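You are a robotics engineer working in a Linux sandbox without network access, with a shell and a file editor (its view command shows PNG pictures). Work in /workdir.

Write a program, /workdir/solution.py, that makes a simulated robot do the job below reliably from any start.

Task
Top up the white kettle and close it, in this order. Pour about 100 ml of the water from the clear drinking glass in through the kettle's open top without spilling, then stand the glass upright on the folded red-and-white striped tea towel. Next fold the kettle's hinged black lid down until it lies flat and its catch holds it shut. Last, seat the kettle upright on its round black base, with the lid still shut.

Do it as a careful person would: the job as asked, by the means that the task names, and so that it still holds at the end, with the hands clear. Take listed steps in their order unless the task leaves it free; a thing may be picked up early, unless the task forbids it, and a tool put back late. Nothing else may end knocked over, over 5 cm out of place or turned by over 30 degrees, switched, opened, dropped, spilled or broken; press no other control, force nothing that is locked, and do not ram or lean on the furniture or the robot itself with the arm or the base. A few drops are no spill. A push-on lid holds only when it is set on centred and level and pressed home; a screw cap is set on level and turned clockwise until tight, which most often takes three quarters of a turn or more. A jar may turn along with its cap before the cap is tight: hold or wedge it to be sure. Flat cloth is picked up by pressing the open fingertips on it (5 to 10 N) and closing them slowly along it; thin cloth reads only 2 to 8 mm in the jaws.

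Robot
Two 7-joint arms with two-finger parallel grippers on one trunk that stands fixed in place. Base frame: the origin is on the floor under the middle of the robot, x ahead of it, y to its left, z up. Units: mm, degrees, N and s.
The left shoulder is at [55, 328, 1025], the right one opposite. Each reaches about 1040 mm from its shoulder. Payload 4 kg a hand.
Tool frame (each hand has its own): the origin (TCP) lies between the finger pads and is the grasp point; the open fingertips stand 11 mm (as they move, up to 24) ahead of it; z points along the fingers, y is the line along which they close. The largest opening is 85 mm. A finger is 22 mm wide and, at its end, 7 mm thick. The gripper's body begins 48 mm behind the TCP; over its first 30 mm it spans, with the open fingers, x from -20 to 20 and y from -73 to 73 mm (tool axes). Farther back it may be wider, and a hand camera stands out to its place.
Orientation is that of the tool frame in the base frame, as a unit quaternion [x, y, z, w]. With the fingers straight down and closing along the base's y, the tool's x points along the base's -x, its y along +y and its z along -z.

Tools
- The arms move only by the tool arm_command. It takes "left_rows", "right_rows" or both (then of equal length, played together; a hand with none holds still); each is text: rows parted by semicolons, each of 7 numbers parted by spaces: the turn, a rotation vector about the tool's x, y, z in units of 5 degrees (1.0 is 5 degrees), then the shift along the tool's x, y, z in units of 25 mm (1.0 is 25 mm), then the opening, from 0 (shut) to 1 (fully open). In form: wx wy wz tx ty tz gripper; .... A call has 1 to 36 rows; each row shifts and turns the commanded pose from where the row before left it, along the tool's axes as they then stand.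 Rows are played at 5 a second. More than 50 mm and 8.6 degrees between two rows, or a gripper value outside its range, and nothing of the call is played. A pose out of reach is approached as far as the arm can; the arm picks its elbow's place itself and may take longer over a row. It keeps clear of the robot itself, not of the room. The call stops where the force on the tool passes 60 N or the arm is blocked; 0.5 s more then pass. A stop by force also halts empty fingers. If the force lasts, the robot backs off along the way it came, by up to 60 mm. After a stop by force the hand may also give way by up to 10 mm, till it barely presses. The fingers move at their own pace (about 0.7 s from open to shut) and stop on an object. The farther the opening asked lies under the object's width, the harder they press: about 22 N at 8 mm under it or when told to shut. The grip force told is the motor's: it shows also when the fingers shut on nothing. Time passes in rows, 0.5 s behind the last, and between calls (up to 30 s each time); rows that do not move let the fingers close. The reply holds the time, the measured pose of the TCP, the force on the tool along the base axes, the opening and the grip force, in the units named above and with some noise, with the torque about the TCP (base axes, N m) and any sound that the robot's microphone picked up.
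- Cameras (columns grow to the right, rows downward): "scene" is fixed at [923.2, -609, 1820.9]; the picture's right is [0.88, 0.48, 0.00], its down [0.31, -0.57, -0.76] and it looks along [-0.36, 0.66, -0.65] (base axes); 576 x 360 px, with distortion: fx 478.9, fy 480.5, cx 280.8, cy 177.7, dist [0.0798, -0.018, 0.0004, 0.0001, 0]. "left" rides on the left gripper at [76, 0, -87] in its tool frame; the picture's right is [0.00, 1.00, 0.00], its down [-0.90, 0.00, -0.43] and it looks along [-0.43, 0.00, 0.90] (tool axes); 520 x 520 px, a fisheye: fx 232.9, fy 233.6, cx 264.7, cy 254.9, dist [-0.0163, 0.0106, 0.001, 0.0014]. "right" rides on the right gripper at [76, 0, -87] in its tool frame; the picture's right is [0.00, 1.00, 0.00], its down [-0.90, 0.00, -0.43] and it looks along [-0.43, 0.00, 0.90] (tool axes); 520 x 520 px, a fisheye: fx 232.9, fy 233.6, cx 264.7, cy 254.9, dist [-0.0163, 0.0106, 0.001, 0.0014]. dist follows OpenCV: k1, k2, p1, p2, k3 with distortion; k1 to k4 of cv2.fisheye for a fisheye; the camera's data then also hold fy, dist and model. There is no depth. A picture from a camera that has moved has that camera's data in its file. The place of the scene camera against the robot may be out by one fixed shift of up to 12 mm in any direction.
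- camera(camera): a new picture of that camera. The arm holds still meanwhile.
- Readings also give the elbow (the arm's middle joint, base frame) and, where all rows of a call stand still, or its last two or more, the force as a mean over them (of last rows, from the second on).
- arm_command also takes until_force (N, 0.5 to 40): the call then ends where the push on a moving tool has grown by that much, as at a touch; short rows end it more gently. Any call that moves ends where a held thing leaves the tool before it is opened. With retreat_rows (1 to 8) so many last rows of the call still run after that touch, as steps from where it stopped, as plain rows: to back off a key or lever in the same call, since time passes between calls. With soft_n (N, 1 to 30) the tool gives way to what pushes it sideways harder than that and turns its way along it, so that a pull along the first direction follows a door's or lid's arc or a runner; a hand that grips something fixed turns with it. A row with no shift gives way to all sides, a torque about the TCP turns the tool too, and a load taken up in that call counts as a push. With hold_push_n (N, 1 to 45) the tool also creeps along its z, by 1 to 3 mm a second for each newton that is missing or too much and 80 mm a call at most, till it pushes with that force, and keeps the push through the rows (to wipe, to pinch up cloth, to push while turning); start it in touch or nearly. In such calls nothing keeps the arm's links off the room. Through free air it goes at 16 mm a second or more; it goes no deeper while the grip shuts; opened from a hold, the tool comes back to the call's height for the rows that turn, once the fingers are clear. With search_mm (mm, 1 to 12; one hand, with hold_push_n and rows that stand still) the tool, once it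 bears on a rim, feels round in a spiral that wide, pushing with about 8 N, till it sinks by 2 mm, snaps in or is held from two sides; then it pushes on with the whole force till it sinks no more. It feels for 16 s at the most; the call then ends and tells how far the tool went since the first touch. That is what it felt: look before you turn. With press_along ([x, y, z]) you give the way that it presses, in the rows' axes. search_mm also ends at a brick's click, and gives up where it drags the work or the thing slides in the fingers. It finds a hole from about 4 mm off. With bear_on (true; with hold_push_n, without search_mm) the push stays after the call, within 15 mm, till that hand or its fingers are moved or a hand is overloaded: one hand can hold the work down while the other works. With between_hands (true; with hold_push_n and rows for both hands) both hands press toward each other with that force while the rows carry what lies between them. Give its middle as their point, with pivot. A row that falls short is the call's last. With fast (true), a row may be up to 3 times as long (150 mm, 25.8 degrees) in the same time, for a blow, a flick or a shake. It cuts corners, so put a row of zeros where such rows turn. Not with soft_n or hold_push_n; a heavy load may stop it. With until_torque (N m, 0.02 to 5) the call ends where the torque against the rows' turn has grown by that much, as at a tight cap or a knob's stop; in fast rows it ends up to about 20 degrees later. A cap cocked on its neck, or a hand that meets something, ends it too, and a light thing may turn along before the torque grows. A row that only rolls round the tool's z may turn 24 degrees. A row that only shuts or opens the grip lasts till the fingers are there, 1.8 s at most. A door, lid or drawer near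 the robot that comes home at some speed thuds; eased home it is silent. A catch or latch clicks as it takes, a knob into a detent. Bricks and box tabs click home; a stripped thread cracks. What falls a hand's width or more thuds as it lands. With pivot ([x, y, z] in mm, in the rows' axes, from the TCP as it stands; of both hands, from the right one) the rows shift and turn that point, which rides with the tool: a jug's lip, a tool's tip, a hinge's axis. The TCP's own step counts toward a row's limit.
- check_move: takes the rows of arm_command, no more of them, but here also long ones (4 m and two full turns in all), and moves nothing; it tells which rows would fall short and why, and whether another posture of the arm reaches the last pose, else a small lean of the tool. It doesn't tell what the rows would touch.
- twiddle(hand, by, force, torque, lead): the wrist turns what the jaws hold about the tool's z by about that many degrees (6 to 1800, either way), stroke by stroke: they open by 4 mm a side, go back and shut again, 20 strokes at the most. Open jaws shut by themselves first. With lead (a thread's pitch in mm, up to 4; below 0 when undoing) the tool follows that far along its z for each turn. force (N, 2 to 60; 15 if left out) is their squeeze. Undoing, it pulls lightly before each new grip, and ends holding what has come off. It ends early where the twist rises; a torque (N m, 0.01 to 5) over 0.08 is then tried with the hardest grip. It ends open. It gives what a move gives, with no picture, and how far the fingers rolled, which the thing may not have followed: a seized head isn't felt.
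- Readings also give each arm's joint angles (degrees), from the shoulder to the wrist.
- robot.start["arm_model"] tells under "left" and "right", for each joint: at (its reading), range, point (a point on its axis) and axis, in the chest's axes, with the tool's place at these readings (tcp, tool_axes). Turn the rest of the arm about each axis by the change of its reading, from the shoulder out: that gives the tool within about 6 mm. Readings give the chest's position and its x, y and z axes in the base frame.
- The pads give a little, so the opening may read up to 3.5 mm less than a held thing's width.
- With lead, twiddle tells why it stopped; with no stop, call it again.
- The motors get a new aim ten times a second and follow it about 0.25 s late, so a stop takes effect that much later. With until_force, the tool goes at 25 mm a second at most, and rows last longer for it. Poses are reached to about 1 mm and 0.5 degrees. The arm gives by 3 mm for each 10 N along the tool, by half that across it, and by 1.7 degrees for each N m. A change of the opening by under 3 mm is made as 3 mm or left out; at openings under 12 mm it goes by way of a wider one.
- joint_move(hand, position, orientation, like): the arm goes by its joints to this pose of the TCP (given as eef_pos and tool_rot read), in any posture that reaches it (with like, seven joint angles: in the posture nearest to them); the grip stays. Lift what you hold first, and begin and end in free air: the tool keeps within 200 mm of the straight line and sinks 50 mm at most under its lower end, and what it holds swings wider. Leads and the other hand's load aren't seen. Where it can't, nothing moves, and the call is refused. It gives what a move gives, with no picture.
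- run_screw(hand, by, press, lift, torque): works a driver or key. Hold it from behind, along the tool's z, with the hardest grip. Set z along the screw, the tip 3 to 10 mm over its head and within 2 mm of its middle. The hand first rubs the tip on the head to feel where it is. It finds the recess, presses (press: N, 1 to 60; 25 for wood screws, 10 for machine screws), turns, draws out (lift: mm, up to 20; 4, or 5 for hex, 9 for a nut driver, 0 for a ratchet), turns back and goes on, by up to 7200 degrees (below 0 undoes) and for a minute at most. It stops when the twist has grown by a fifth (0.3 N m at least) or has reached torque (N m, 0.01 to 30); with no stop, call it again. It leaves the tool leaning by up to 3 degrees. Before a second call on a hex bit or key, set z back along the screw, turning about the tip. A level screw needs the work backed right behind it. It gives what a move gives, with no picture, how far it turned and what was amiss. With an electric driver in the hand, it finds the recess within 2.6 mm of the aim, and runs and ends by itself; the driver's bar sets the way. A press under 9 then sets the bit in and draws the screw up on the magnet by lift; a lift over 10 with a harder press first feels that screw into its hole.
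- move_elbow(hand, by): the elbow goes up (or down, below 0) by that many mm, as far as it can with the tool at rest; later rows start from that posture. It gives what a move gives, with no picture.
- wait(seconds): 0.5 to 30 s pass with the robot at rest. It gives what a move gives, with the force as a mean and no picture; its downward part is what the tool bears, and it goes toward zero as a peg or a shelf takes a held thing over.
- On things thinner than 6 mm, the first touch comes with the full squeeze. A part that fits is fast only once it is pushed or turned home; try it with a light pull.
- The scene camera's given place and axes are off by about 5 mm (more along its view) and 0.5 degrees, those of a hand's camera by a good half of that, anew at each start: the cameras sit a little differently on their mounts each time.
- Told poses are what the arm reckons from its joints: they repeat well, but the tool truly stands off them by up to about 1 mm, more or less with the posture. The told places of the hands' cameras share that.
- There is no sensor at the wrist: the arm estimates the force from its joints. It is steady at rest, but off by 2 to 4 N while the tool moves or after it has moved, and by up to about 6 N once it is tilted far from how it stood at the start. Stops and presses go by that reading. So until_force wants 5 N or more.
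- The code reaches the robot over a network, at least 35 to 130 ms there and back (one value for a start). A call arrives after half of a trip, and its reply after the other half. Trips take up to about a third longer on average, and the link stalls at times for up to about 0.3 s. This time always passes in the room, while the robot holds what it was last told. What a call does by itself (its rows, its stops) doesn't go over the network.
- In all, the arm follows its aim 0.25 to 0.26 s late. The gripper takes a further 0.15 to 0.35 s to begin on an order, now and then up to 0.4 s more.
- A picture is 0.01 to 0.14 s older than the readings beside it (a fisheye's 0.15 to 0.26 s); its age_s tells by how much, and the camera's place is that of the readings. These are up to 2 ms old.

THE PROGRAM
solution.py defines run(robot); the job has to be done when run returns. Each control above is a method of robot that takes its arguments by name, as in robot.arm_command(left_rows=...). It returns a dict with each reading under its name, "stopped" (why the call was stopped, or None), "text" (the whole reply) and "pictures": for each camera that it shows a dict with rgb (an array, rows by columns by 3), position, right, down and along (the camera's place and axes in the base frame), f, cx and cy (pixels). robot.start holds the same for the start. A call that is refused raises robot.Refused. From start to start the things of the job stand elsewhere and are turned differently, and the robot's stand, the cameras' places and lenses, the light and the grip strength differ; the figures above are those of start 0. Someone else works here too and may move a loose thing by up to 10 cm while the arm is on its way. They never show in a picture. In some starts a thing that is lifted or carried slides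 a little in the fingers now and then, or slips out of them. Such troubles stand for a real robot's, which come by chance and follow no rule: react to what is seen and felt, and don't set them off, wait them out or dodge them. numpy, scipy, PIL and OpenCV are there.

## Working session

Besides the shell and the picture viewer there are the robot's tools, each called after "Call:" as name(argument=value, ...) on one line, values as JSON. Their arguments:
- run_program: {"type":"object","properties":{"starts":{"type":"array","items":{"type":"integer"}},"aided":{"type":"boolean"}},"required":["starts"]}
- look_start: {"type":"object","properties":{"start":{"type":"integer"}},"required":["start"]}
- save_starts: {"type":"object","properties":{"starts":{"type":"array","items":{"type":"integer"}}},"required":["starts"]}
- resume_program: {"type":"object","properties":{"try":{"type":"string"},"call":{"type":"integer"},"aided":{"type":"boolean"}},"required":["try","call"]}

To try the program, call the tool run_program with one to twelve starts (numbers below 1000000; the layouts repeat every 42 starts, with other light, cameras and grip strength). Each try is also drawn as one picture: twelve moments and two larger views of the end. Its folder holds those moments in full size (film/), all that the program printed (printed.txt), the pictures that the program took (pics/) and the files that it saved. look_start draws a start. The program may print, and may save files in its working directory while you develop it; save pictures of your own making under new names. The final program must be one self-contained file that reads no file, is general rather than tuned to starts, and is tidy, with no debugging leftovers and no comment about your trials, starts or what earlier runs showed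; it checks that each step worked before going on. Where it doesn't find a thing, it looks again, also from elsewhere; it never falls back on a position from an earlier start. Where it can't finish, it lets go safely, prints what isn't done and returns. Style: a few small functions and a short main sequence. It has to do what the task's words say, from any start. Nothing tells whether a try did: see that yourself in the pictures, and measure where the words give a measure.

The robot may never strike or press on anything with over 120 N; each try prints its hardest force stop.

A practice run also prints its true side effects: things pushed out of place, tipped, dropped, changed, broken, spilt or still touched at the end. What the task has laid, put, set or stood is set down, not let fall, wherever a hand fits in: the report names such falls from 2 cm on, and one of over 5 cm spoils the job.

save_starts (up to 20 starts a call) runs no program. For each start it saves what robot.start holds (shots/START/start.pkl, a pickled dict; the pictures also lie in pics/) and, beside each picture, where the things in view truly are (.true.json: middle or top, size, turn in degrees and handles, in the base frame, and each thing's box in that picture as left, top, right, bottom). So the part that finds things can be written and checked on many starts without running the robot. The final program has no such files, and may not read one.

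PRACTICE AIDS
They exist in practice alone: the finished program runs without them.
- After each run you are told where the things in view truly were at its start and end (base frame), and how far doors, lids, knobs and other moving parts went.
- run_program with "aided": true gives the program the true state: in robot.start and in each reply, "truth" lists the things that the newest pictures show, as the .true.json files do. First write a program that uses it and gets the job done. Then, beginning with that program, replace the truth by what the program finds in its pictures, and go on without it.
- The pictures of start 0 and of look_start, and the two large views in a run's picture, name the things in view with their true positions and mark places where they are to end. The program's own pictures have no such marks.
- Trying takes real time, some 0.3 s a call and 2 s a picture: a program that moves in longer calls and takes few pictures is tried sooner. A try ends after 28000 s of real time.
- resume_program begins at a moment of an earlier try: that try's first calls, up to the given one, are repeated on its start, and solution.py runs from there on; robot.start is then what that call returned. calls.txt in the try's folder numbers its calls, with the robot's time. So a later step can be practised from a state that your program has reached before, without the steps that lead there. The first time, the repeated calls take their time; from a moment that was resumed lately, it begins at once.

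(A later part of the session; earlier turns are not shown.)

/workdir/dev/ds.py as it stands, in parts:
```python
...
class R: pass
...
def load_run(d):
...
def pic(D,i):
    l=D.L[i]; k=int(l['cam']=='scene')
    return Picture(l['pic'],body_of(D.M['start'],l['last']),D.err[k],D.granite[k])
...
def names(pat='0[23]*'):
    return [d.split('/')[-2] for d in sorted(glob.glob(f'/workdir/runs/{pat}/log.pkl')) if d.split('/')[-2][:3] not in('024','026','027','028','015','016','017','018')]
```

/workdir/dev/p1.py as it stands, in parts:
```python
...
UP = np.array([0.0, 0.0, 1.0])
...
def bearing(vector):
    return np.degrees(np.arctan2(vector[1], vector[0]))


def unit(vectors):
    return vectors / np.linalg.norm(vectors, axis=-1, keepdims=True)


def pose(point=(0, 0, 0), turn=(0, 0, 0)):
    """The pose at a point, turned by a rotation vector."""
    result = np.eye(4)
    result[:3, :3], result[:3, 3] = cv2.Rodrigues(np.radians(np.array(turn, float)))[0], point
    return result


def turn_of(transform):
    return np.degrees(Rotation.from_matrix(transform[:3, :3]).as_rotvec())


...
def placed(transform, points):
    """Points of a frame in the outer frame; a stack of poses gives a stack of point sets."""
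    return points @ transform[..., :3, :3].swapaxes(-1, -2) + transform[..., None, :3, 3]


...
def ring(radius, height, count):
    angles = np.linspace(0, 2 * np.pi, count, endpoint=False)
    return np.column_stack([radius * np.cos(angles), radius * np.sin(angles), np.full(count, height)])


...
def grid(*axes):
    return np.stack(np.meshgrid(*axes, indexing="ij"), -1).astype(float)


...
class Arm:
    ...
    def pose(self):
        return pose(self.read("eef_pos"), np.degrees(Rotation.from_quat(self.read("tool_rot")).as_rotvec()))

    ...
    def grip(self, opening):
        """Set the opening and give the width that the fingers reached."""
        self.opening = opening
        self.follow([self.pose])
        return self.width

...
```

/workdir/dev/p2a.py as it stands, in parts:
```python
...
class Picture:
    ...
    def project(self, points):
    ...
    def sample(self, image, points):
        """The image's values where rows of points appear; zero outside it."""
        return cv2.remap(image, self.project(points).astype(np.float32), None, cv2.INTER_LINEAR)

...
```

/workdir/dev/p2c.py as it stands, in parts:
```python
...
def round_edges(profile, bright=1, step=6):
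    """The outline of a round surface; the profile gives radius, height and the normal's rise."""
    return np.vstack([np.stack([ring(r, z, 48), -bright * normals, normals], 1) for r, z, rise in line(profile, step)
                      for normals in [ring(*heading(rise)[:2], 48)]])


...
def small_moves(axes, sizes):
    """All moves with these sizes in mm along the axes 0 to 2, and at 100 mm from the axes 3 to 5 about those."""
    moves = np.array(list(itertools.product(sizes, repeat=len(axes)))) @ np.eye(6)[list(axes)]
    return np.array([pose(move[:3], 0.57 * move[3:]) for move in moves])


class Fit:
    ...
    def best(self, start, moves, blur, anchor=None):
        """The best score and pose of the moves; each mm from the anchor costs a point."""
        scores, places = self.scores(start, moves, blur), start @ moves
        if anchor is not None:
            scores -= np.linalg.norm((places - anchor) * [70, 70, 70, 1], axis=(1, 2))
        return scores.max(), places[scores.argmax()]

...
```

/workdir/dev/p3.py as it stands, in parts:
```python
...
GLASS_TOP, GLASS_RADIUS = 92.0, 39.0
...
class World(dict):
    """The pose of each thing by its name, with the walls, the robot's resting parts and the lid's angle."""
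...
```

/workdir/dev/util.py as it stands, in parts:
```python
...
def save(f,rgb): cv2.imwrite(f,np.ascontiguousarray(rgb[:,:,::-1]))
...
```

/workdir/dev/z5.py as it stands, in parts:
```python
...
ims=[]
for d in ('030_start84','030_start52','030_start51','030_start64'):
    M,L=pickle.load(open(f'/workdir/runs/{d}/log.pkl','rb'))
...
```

View /workdir/dev/v.png

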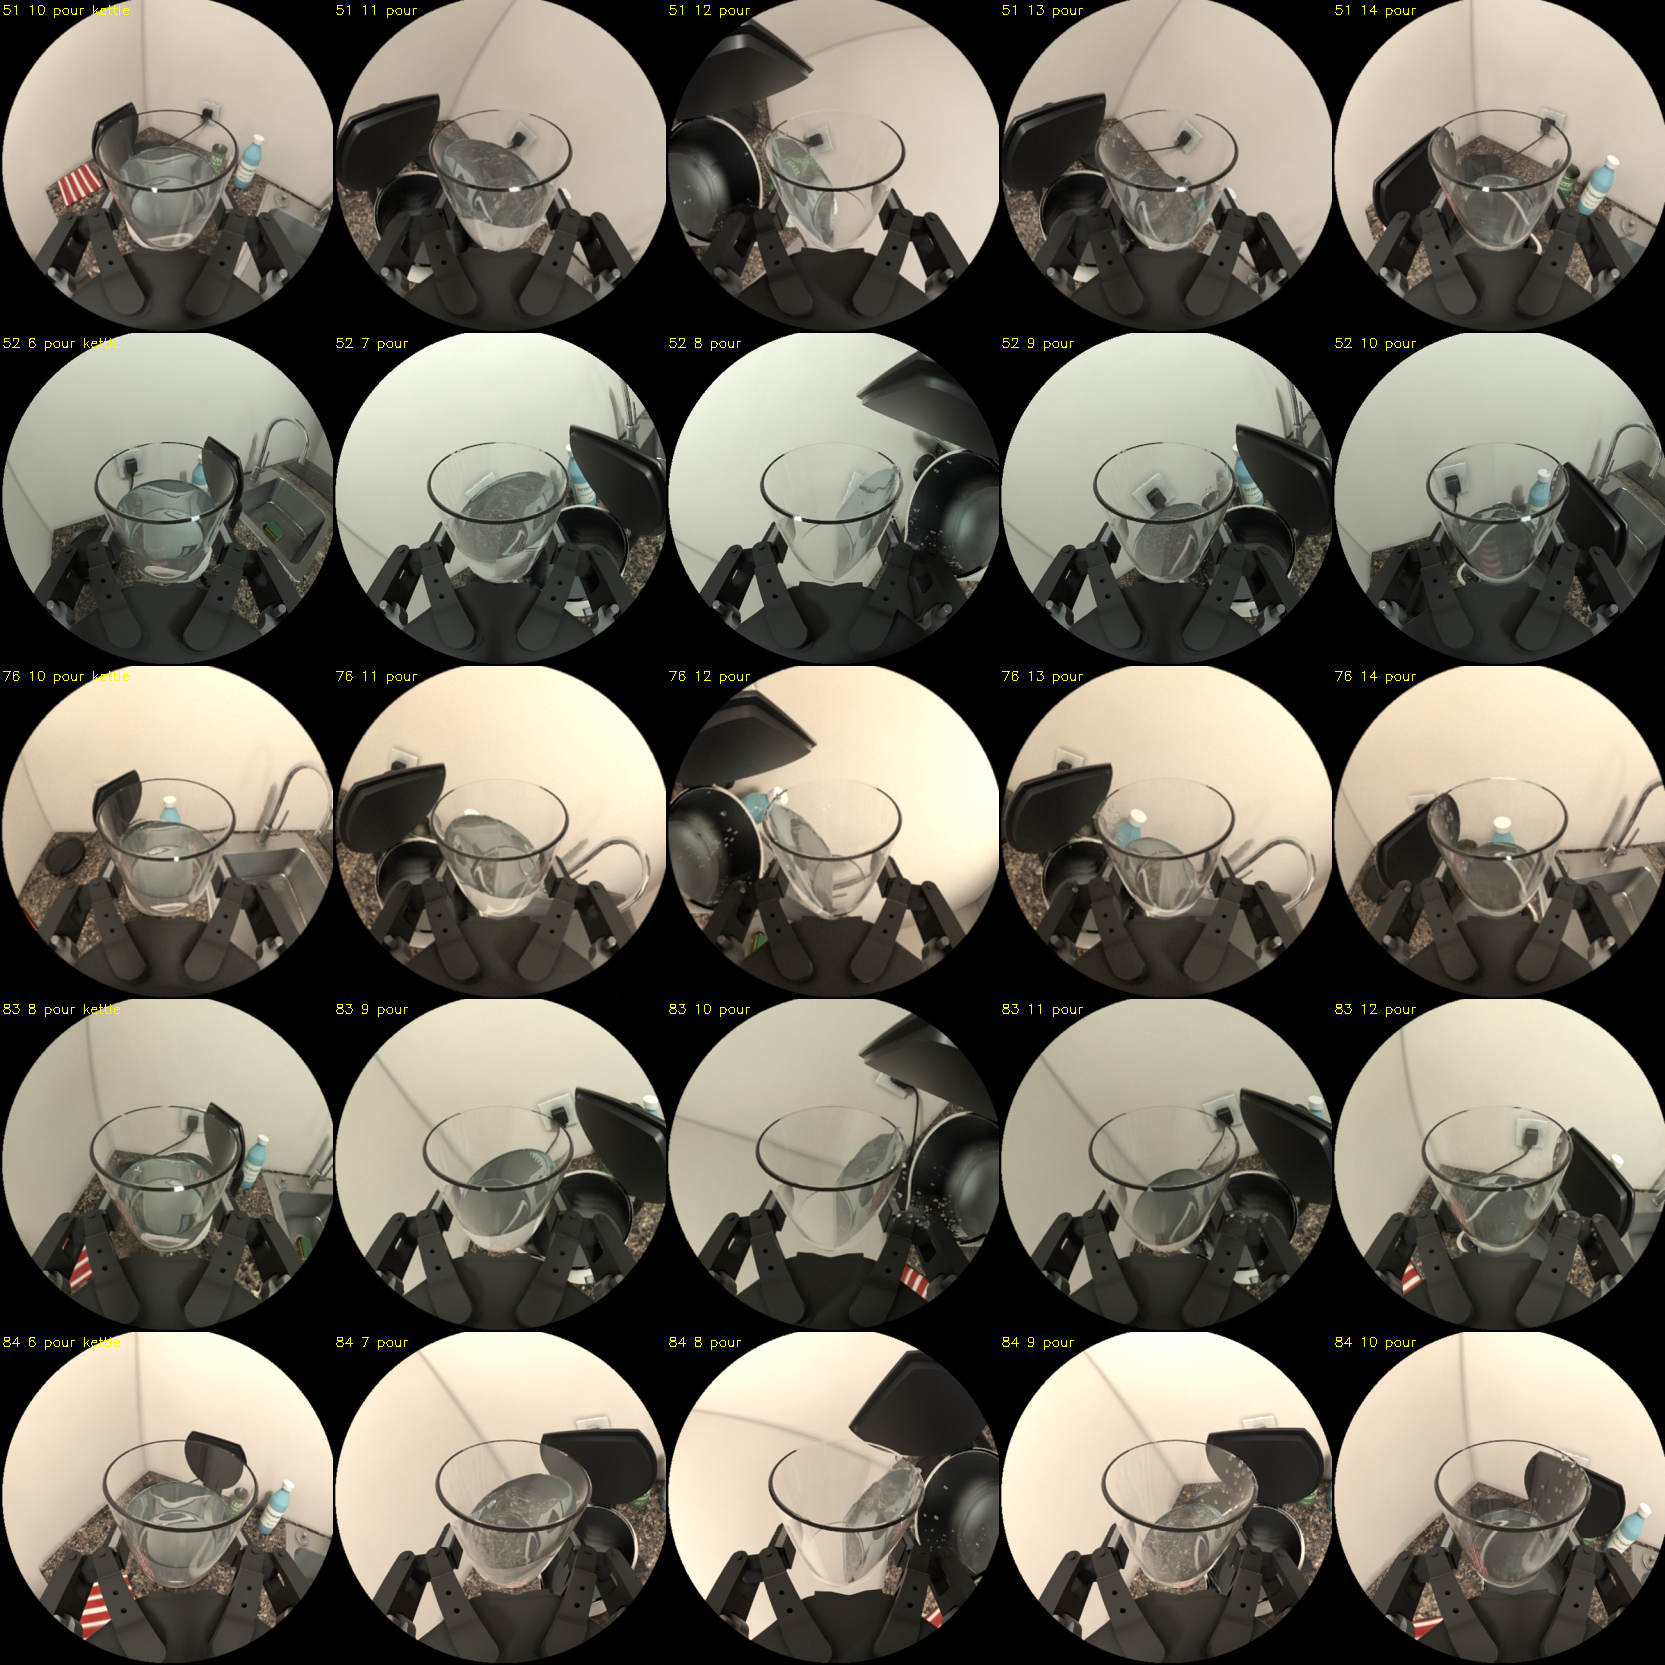

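```bash
cd /workdir/dev; cat > w1.py <<'E'
from ds import *
_ee=exact_edges
def exact_edges(name,lid):
    if name=='rim': return {'light':_ee('glass',lid)['light']}
    return _ee(name,lid)
def fit_rim(p,start):
    w=World(None,None); f=Fit([p],w,'rim')
    top=pose(GLASS_TOP*UP)
    moves=np.array([pose((x,0,z))@top@pose(turn=(0,a,0))@np.linalg.inv(top) for x in range(-12,13,2) for z in range(-44,21,2) for a in(-8,-4,0,4,8)])
    s,P=f.best(start,moves,1.5)
    for step in(2,1,.5,.25):
        mv=top@small_moves(range(5),[0,step,-step])@np.linalg.inv(top)
        for _ in range(6):
            (s,P),last=f.best(P,mv,1),P
            if np.allclose(P,last): break
    return s,P
def held_pics(D):
    r=R(); r.start=D.M['start']; arm=Arm(r,D.M['hand']); grip=[l['load'][1] for l in D.L if l.get('load') and l['load'][0]=='glass']
    if not grip: return
    for i,l in enumerate(D.L):
        if l['cam']!='scene' and (l['where'][0]=='pour' or l['where']==['take_glass'] or (l['where'][0]=='stand_glass' and l.get('load'))):
            arm.reply=l['last']; yield i,l,arm.pose,grip[0]
if __name__=='__main__':
    for d in names('030*')[:5]:
        D=load_run(d); print(d)
        for i,l,T,g in held_pics(D):
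            p=pic(D,i); t=time.time(); s,P=fit_rim(p,T@g); E=np.linalg.inv(T@g)@P
            tr=[x for x in l['truth'] if x['name']=='drinking glass']
            print('  ',i,l['where'][0][:5],'s%.0f'%s,'rim',placed(E,np.array([[0,0,92.]]))[0]-[0,0,92],'turn',turn_of(E),'tilt %.1f'%np.degrees(np.arccos(P[2,2])),tr and (tr[0]['tilt'],placed(P,np.array([[0,0,46.]]))[0]-tr[0]['centre']),'w',l['last'][D.M['hand']+'_gripper_width'],'%.1fs'%(time.time()-t))
    print(tr)
E
OMP_NUM_THREADS=1 python w1.py
```

```text
030_start119Traceback (most recent call last):
  File "/workdir/dev/w1.py", line 27, in <module>
    p=pic(D,i); t=time.time(); s,P=fit_rim(p,T@g); E=np.linalg.inv(T@g)@P
                                   ~~~~~~~^^^^^^^
  File "/workdir/dev/w1.py", line 7, in fit_rim
    w=World(None,None); f=Fit([p],w,'rim')
                          ~~~^^^^^^^^^^^^^
  File "<string>", line 94, in __init__
  File "<string>", line 57, in exact_edges
KeyError: 'rim'
```

```bash
cd /workdir/dev; sed -i 's/^def exact_edges(name,lid):/def exact_edges_(name,lid):/; s/^def fit_rim/import ds; ds.exact_edges=exact_edges_\ndef fit_rim/' w1.py; OMP_NUM_THREADS=1 python w1.py
```

```text
030_start119
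   8 take_ s77 rim [ 2.7  1.  -0.7] turn [-0.3 -0.9  0. ] tilt 1.0 (0, array([ 1.8,  1.9, -0.7])) w 73.0 0.2s
   9 pour s88 rim [0.7 1.5 1. ] turn [-1.6 -0.1 -0.1] tilt 1.5 (0, array([ 0.7, -0.3,  1.4])) w 73.0 0.2s
   11 pour s58 rim [ 3.1  2.1 -3.1] turn [ 2.3  1.9 -0.1] tilt 32.4 (30, array([3.4, 3.2, 0.8])) w 73.0 0.2s
   12 pour s84 rim [ 3.3  2.  -2.7] turn [ 0.1  0.4 -0. ] tilt 67.8 (68, array([2.4, 0.6, 1.2])) w 73.0 0.2s
   13 pour s81 rim [1.8 1.  0. ] turn [-1.7  0.6 -0. ] tilt 28.5 (30, array([-0.8, -0.9,  0.9])) w 73.0 0.2s
   14 pour s80 rim [ 1.7  0.8 -0.1] turn [-0.1  1.6 -0. ] tilt 1.8 (1, array([-0.3,  1.2,  1.8])) w 73.0 0.2s
   15 stand s85 rim [ 3.5  0.5 -1. ] turn [-0.4  0.6 -0. ] tilt 0.9 (1, array([ 0.7,  2. , -0. ])) w 73.0 0.2s
030_start51
   16 take_ s41 rim [-3.  -0.   0.7] turn [-1.1  0.9  0. ] tilt 1.6 (0, array([-3.2, -0.8,  0.4])) w 74.0 0.2s
   17 pour s102 rim [-1.7 -1.7 -0. ] turn [ 1.3  0.4 -0.1] tilt 1.3 (0, array([-0.5, -1.6, -0.2])) w 74.0 0.2s
   19 pour s78 rim [ 0.2 -2.7 -2. ] turn [ 0.6 -0.6  0. ] tilt 29.3 (29, array([ 2.5, -1.5, -0.8])) w 73.6 0.2s
   20 pour s73 rim [ 0.  -2.7 -2.2] turn [0.4 0.1 0. ] tilt 67.5 (67, array([ 2.7, -2.4,  1.6])) w 73.6 0.2s
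   21 pour s79 rim [-1. -2. -1.] turn [ 0.7  0.6 -0. ] tilt 29.6 (30, array([ 0.3, -2.5, -0.3])) w 73.6 0.2s
   22 pour s89 rim [-1.8 -1.8  0. ] turn [0.9 0.9 0. ] tilt 1.3 (1, array([-1. , -1.8,  0.2])) w 73.6 0.2s
   23 stand s59 rim [ 6.8  2.  -0.9] turn [-1. -3. -0.] tilt 3.1 (0, array([ 5.9,  6.5, -5.2])) w 72.0 0.2s
030_start52
   8 take_ s80 rim [-0.7 -0.8  0.8] turn [-0.7 -2.1  0. ] tilt 2.4 (0, array([ 1.4, -1. ,  0.1])) w 73.6 0.1s
   9 pour s94 rim [-3.5 -1.   2. ] turn [-0.6  0.3  0. ] tilt 0.6 (0, array([-2.3,  4.2,  1.7])) w 73.6 0.2s
   11 pour s113 rim [-2.  -0.   0.5] turn [ 0.1 -0.7  0. ] tilt 30.0 (29, array([-0.2,  2.7,  0.3])) w 73.6 0.2s
   12 pour s91 rim [-1.8 -0.8  0. ] turn [ 0.3 -0.7 -0. ] tilt 68.2 (68, array([-0.5,  1.9, -0.7])) w 73.6 0.2s
   13 pour s114 rim [-2.  -0.3  0.7] turn [ 0.1 -0.4  0. ] tilt 30.5 (30, array([-1.2,  2.4,  0.8])) w 73.6 0.2s
   14 pour s86 rim [-2.1 -0.2  1.2] turn [ 0.3 -0.3  0. ] tilt 0.1 (1, array([-0.7,  2.3,  0.7])) w 73.6 0.2s
   15 stand s25 rim [-1.   0.   4.7] turn [  0.  -11.4  -0. ] tilt 11.4 (0, array([ 3.9, -6.7,  5.6])) w 73.6 0.2s
030_start64
   8 take_ s96 rim [-2.   0.3 -0.2] turn [ 0.3 -0.7 -0. ] tilt 0.7 (1, array([-1.3, -1.2,  0.4])) w 73.4 0.2s
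   9 pour s96 rim [-5.   1.7  2.8] turn [1.7 1.1 0. ] tilt 2.0 (0, array([-6.1, -3.9,  3.4])) w 73.4 0.2s
   11 pour s82 rim [-3.5  0.7  2.2] turn [1.3 0.4 0. ] tilt 28.7 (30, array([-4.5, -1.7,  1.2])) w 73.4 0.2s
   12 pour s77 rim [-2.3 -0.2  0.2] turn [-0.3 -0.4  0. ] tilt 68.1 (68, array([-1.9, -1.1,  0.7])) w 73.4 0.1s
   13 pour s81 rim [-3.5  0.5  1.7] turn [ 1.3 -0.   0. ] tilt 29.1 (30, array([-4.5, -1.4,  1. ])) w 73.4 0.2s
   14 pour s87 rim [-2.3  0.3  0.2] turn [ 0.3 -0.6 -0. ] tilt 0.5 (0, array([-1.1, -1.4,  0.5])) w 73.4 0.2s
   15 stand s67 rim [-0.8  0.7  0.4] turn [-0.3 -3.1 -0. ] tilt 3.2 (0, array([0. , 1.5, 1.3])) w 73.4 0.2s
030_start76
   16 take_ s76 rim [1.7 0.5 0.5] turn [-0.4 -1.3 -0. ] tilt 1.5 (0, array([ 2. , -0.9, -0.2])) w 73.6 0.1s
   17 pour s95 rim [0.7 0.2 2. ] turn [ 1.3 -0.   0. ] tilt 1.5 (0, array([0.1, 1.5, 1.9])) w 73.6 0.2s
   19 pour s73 rim [ 2.2 -0.5  0.5] turn [-0.4 -1.   0. ] tilt 30.4 (30, array([ 2.8, -0.5,  0.4])) w 73.6 0.2s
   20 pour s81 rim [ 2.  -0.7  0.5] turn [-0.3 -0.6 -0. ] tilt 68.2 (68, array([ 1.5, -0.9,  1.4])) w 73.6 0.2s
   21 pour s74 rim [0.3 0.8 2.7] turn [0.  0.6 0. ] tilt 30.2 (31, array([-0.5,  0.8,  1. ])) w 73.3 0.2s
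   22 pour s75 rim [-0.   1.5  2.7] turn [-0.6  1.  -0. ] tilt 1.2 (1, array([-1.3,  1.2,  1.6])) w 73.3 0.2s
   23 stand s82 rim [ 0.7 -1.   2.8] turn [-1.1  0.1 -0. ] tilt 1.1 (0, array([ 1.1, -1.8,  0.8])) w 73.3 0.2s
[{'name': 'drinking glass', 'centre': [553.0, 329.0, 1065.0], 'size': [79.0, 79.0, 92.0], 'yaw': -169.0, 'tilt': 0, 'foot_top_z': [1018.0, 1111.0]}]
```

```bash
cd /workdir/dev; cat > w2.py <<'E'
from w1 import *
def crop(p,pts=(),tag='',s=2.2,c0=(262,262),size=(560,560)):
    A=np.array([[s,0,size[0]/2-s*c0[0]],[0,s,size[1]/2-s*c0[1]]]); im=cv2.warpAffine(p.data['rgb'],A,size,flags=cv2.INTER_CUBIC)
    for P,col in pts:
        for u in p.project(P)@A[:,:2].T+A[:,2]: cv2.circle(im,tuple(np.round(u*16).astype(int)),14,col,-1,cv2.LINE_AA,4)
    cv2.putText(im,tag,(2,14),0,0.5,(255,255,0),1); return im
if __name__=='__main__':
    ims=[]
    for d,idx in(('030_start52',(9,11,13)),('030_start84',(9,11,13))):
        D=load_run(d)
        for i,l,T,g in held_pics(D):
            if i in idx:
                p=pic(D,i); s,P=fit_rim(p,T@g); ims.append(crop(p,[(placed(P,ring(38.4,92,24)),(255,0,0))],f'{d} {i}'))
    util.save('v.png',util.grid(ims,3))
E
OMP_NUM_THREADS=1 python w2.py
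```

```text
(no output)
```

View /workdir/dev/v.png

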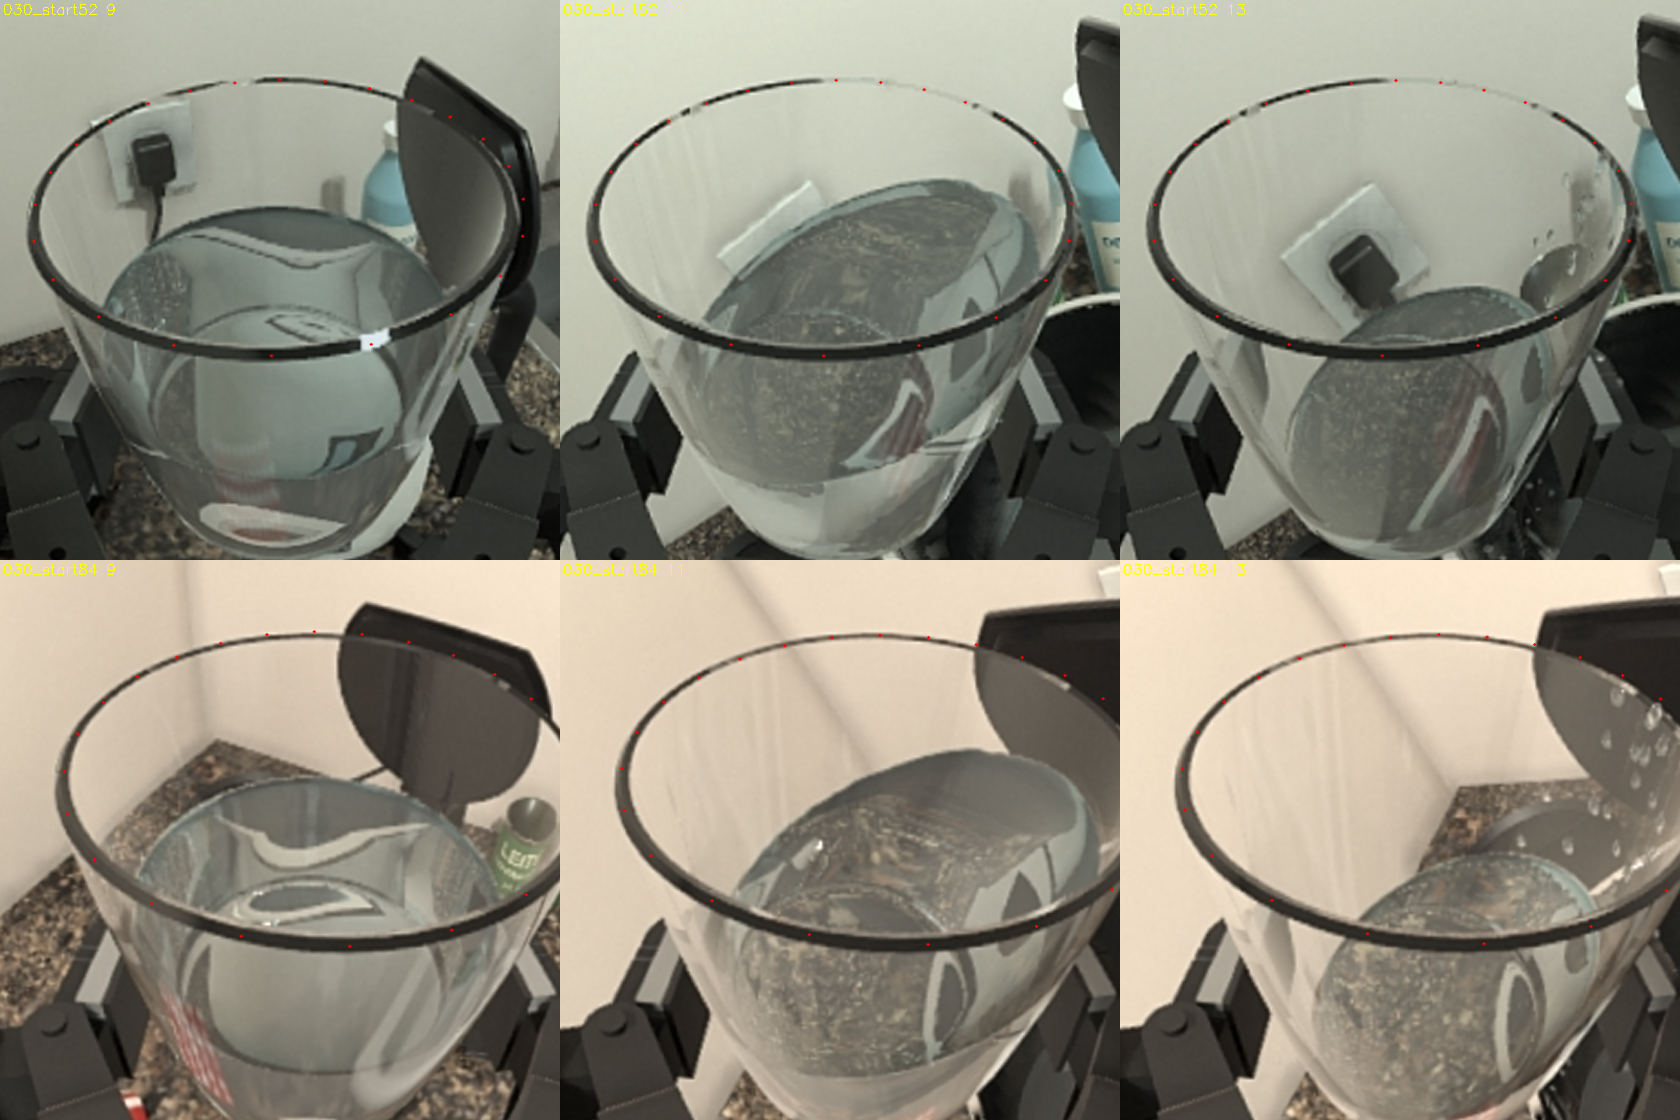

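```bash
cd /workdir/dev; cat > w3.py <<'E'
from w2 import *
import ds
_e2=ds.exact_edges
def ee(name,lid):
    if name=='rim': return {'light':round_edges([(38.4 + 1.1 * x, 1.1 * y, bearing((x, y)) % 360) for x, y, _ in ring(1, 0, 24)], -1)}
    return _e2(name,lid)
ds.exact_edges=ee
top=pose(GLASS_TOP*UP)
def fit_rim(p,start):
    f=Fit([p],World(None,None),'rim'); start=start@top
    moves=np.array([pose((x,0,z),(0,a,0)) for x in range(-12,13,2) for z in range(-44,21,2) for a in(-6,-3,0,3,6)])
    s,P=f.best(start,moves,1.3); A=P
    for step in(1,.5,.25):
        mv=small_moves((0,1,2,4),[0,step,-step])
        for _ in range(6):
            (s,P),last=f.best(P,mv,1,A),P
            if np.allclose(P,last): break
    return s,P@np.linalg.inv(top)
BOWL=np.array([(31.5,8.),(37.2,92.)])
cells=grid(*[np.arange(-39,40,2.)]*2,np.arange(BOWL[0,1]+1,92,2.)).reshape(-1,3); cells=cells+np.random.default_rng(0).uniform(-1,1,cells.shape)
cells=cells[np.hypot(*cells[:,:2].T)<np.interp(cells[:,2],BOWL[:,1],BOWL[:,0])]
VOL=np.arange(20,260,1.)
def curves(P):
    level=np.sort(placed(P,cells)[:,2])[(VOL/0.008).astype(int)]
    a,b=(placed(P,ring(r,z,96)) for r,z in BOWL); t=(level[:,None]-a[:,2])/(b-a)[:,2]
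    return a+t[...,None]*(b-a),unit(b-a),t
def scan(p,P):
    pts,up,t=curves(P); far=np.sum(unit(pts-p.eye)*(ring(1,0,96)@P[:3,:3].T),-1)>0.25
    ok=far&(t>0)&(t<0.93); out=[]
    for im,sg in((p.light,1),(p.coolness,-1)):
        hi,lo=(p.sample(im,pts+s*1.3*up) for s in(1,-1)); out.append(np.sum(ok*np.tanh(3*sg*(hi-lo)),1))
    return np.array(out)
def left_at(tilt):
    P=pose(turn=(0,tilt,0)); return np.sum(placed(P,cells)[:,2]<placed(P,ring(*BOWL[1],96))[:,2].min())*0.008
if __name__=='__main__':
    print([(t,round(left_at(t))) for t in range(30,90,4)],left_at(68))
    for d in names('0[23][09]*')[8:]:
        D=load_run(d); print(d,end=' ')
        for i,l,T,g in held_pics(D):
            p=pic(D,i); s,P=fit_rim(p,T@g); S=scan(p,P); S1=S.sum(0); v=VOL[S1.argmax()]
            print('%.0f°:%.0f(%.0f/%.0f)'%(np.degrees(np.arccos(P[2,2])),v,S1.max(),S1[abs(VOL-v)>12].max()),end=' ')
        print()
E
OMP_NUM_THREADS=1 python w3.py
```

```text
[(30, 224), (34, 210), (38, 195), (42, 179), (46, 161), (50, 141), (54, 118), (58, 97), (62, 76), (66, 58), (70, 42), (74, 27), (78, 15), (82, 5), (86, 0)] 49.296
020_start8 
020_start9 1°:146(29/12) 1°:259(10/10) 30°:147(37/5) 68°:51(6/1) 30°:66(14/8) 0°:62(17/12) 
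029_start42 2°:157(34/10) 1°:173(28/20) 30°:160(34/10) 68°:61(5/3) 30°:73(16/9) 1°:128(13/11) 1°:60(35/10) 
029_start47 7°:131(33/14) 3°:168(47/7) 30°:185(28/11) 68°:62(5/2) 30°:60(29/5) 1°:71(23/11) 1°:66(38/10) 
029_start50 4°:200(25/12) 1°:242(12/8) 7°:106(13/10) 30°:203(6/6) 68°:67(3/3) 31°:84(9/8) 3°:83(19/14) 0°:68(39/12) 
029_start53 
029_start55 2°:176(22/13) 0°:259(11/11) 1°:228(19/14) 30°:186(50/16) 68°:70(4/2) 30°:76(33/9) 1°:77(17/12) 1°:75(41/23) 
029_start66 0°:163(25/14) 0°:168(40/6) 30°:167(27/6) 68°:62(4/1) 30°:66(24/5) 1°:73(17/11) 1°:66(38/6) 
029_start73 2°:176(44/16) 0°:179(41/10) 30°:178(47/12) 68°:47(5/3) 30°:61(37/6) 1°:72(34/7) 1°:62(28/10) 
029_start77 1°:163(39/9) 3°:159(34/5) 30°:159(24/14) 67°:64(5/2) 31°:58(24/6) 2°:66(26/11) 1°:64(31/6) 
030_start119 1°:191(32/8) 0°:187(45/6) 30°:197(22/13) 68°:84(5/4) 30°:64(28/7) 2°:75(16/10) 0°:64(40/9) 
030_start51 2°:184(21/7) 3°:209(17/10) 30°:193(26/7) 68°:57(5/2) 30°:70(18/6) 1°:175(15/8) 3°:59(12/9) 
030_start52 1°:182(40/12) 1°:182(58/14) 30°:180(32/20) 68°:65(4/4) 30°:66(30/7) 1°:65(24/9) 6°:39(20/8) 
030_start64 1°:155(33/9) 0°:151(19/16) 30°:156(37/18) 68°:59(7/5) 30°:62(25/12) 0°:63(14/9) 3°:53(37/17) 
030_start76 1°:153(17/10) 0°:158(19/12) 30°:158(34/14) 68°:59(6/3) 30°:66(22/9) 1°:73(14/13) 1°:62(29/6) 
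030_start83 7°:168(20/11) 1°:177(16/14) 30°:140(55/6) 68°:57(6/2) 30°:64(37/8) 1°:63(28/7) 2°:60(27/8) 
030_start84 1°:174(40/13) 1°:171(32/19) 30°:171(43/5) 68°:53(9/1) 30°:60(12/8) 1°:141(15/10) 3°:55(35/7) 
030_start92 3°:139(41/11) 1°:144(20/12) 30°:153(8/6) 68°:40(4/3) 30°:73(22/7) 1°:65(25/14) 1°:63(21/16) 
```

```bash
cd /workdir/dev; cat > w4.py <<'E'
from w3 import *
for d in names('0*'):
    try: D=load_run(d)
    except Exception as e: print(d,'x',repr(e)[:40]); continue
    out=[]
    for i,l,T,g in held_pics(D):
        tr=[x for x in l['truth'] if x['name']=='drinking glass']
        if tr:
            E=placed(np.linalg.inv(T@g),np.array([tr[0]['centre']]))[0]-[0,0,46]; dt=tr[0]['tilt']-np.degrees(np.arccos((T@g)[2,2]))
            out.append((i,E,dt,l['last'][D.M['hand']+'_gripper_width']))
    if any(np.abs(E).max()>4 or abs(dt)>2.5 for _,E,dt,_ in out): print(d,'pitch %.0f'%np.degrees(np.arcsin(-np.linalg.inv(g)[2,2])),' '.join('%d:%s/%.0f/w%.1f'%(i,E.round(),dt,w) for i,E,dt,w in out))
E
OMP_NUM_THREADS=1 python w4.py 2>&1 | cut -c1-330
```

```text
020_start1 pitch 15 8:[ 0.  1. -1.]/-0/w73.4 9:[ 0. -0. -2.]/1/w73.1 11:[ 1. -0. -1.]/0/w73.1 12:[ 1.  1. -1.]/-0/w73.1 13:[ 0. -0. -2.]/1/w73.1 14:[ 1. -0.  4.]/1/w72.7 15:[ 1.  1. 10.]/1/w72.0
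020_start4 pitch 15 8:[ 1.  1. -0.]/-0/w73.6 9:[1. 0. 6.]/1/w72.8 11:[ 1. -0.  5.]/0/w72.8 12:[1. 1. 9.]/0/w72.4 13:[ 2.  0. 13.]/-0/w72.0 14:[ 1.  0. 14.]/1/w72.0 15:[ 1. -0. 13.]/2/w72.0
022_start21 pitch 15 16:[ -2.   1. -30.]/1/w76.3 17:[ -0.  -0. -40.]/-0/w77.2 19:[  0.   0. -40.]/-0/w77.2 21:[ -0.   0. -39.]/0/w77.2 22:[  0.   0. -39.]/-0/w77.2 23:[  1.   1. -38.]/-1/w77.2 24:[ -2.   1. -37.]/6/w77.2 25:[-10.   1. -36.]/6/w76.9
023_start13 pitch 15 8:[ 1. -0. -1.]/1/w73.2 9:[ 0.  0. -1.]/-0/w73.2 11:[ 0.  0. -1.]/0/w73.2 12:[ 0.  0. -1.]/0/w73.2 13:[-0.  0. -1.]/-0/w73.2 14:[ 1. -0. -1.]/-0/w73.2 15:[1. 1. 4.]/-0/w72.9
025_start10 pitch 15 8:[ 1. -0. -0.]/-0/w73.2 9:[ 1.  0. -0.]/-0/w73.2 11:[ 2. -0.  6.]/-0/w72.0 12:[2. 1. 6.]/0/w72.0 13:[2. 0. 7.]/-0/w72.0 14:[2. 0. 6.]/1/w72.0 15:[ 2. -0.  7.]/1/w72.0
025_start13 pitch 15 8:[ 1. -0.  1.]/-0/w72.3 9:[0. 1. 0.]/1/w72.3 11:[ 1. -0.  0.]/0/w72.3 12:[1. 0. 0.]/-1/w72.3 13:[ 1.  0. -0.]/-0/w72.3 14:[0. 0. 1.]/1/w72.3 15:[1. 0. 5.]/-0/w72.0
025_start8 pitch 15 8:[-1. -0.  0.]/-0/w72.4 9:[-1.  0. -5.]/-0/w73.2 11:[-1.  0. -5.]/0/w73.2 12:[-1.  0. -5.]/0/w73.2 13:[-1.  1. -5.]/-0/w73.2 14:[-1.  0. -5.]/1/w73.2 15:[-1.  0. -5.]/-0/w73.2
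029_start50 pitch 15 8:[ -2.   1. -25.]/2/w75.2 9:[ -2.   0. -25.]/2/w75.2 11:[ -2.   0. -24.]/2/w75.2 13:[ -2.  -0. -24.]/-2/w75.2 14:[ -2.   0. -25.]/-2/w75.2 15:[ -2.   1. -24.]/-1/w75.2 16:[ -2.   0. -24.]/2/w75.2 17:[ -0.  -0. -15.]/2/w74.0
029_start55 pitch 15 8:[ -1.  -1. -22.]/2/w74.9 9:[ -1.  -1. -23.]/2/w74.9 11:[ -1.  -1. -23.]/2/w74.9 13:[ -1.  -1. -23.]/-2/w74.9 14:[ -1.  -2. -23.]/-2/w74.9 15:[ -1.  -1. -22.]/-1/w74.9 16:[ -1.  -1. -22.]/2/w74.9 17:[ -1.  -0. -24.]/-0/w74.9
030_start51 pitch 15 16:[-1.  0.  0.]/-0/w74.0 17:[-1.  0.  0.]/-0/w74.0 19:[-0. -0.  0.]/-1/w73.6 20:[-1.  0.  1.]/-1/w73.6 21:[-0.  0.  0.]/-0/w73.6 22:[-1. -0. -0.]/1/w73.6 23:[ 0. -0.  4.]/-0/w72.0
030_start92 pitch 15 8:[ 0.  0. -0.]/-0/w72.3 9:[ 0. -0. -4.]/-0/w72.8 11:[ 0. -1. -3.]/-0/w72.8 12:[1. 0. 2.]/-1/w72.3 13:[ 1. -0.  2.]/-1/w72.3 14:[ 2. -0.  9.]/1/w71.5 15:[1. 0. 9.]/1/w71.5
```

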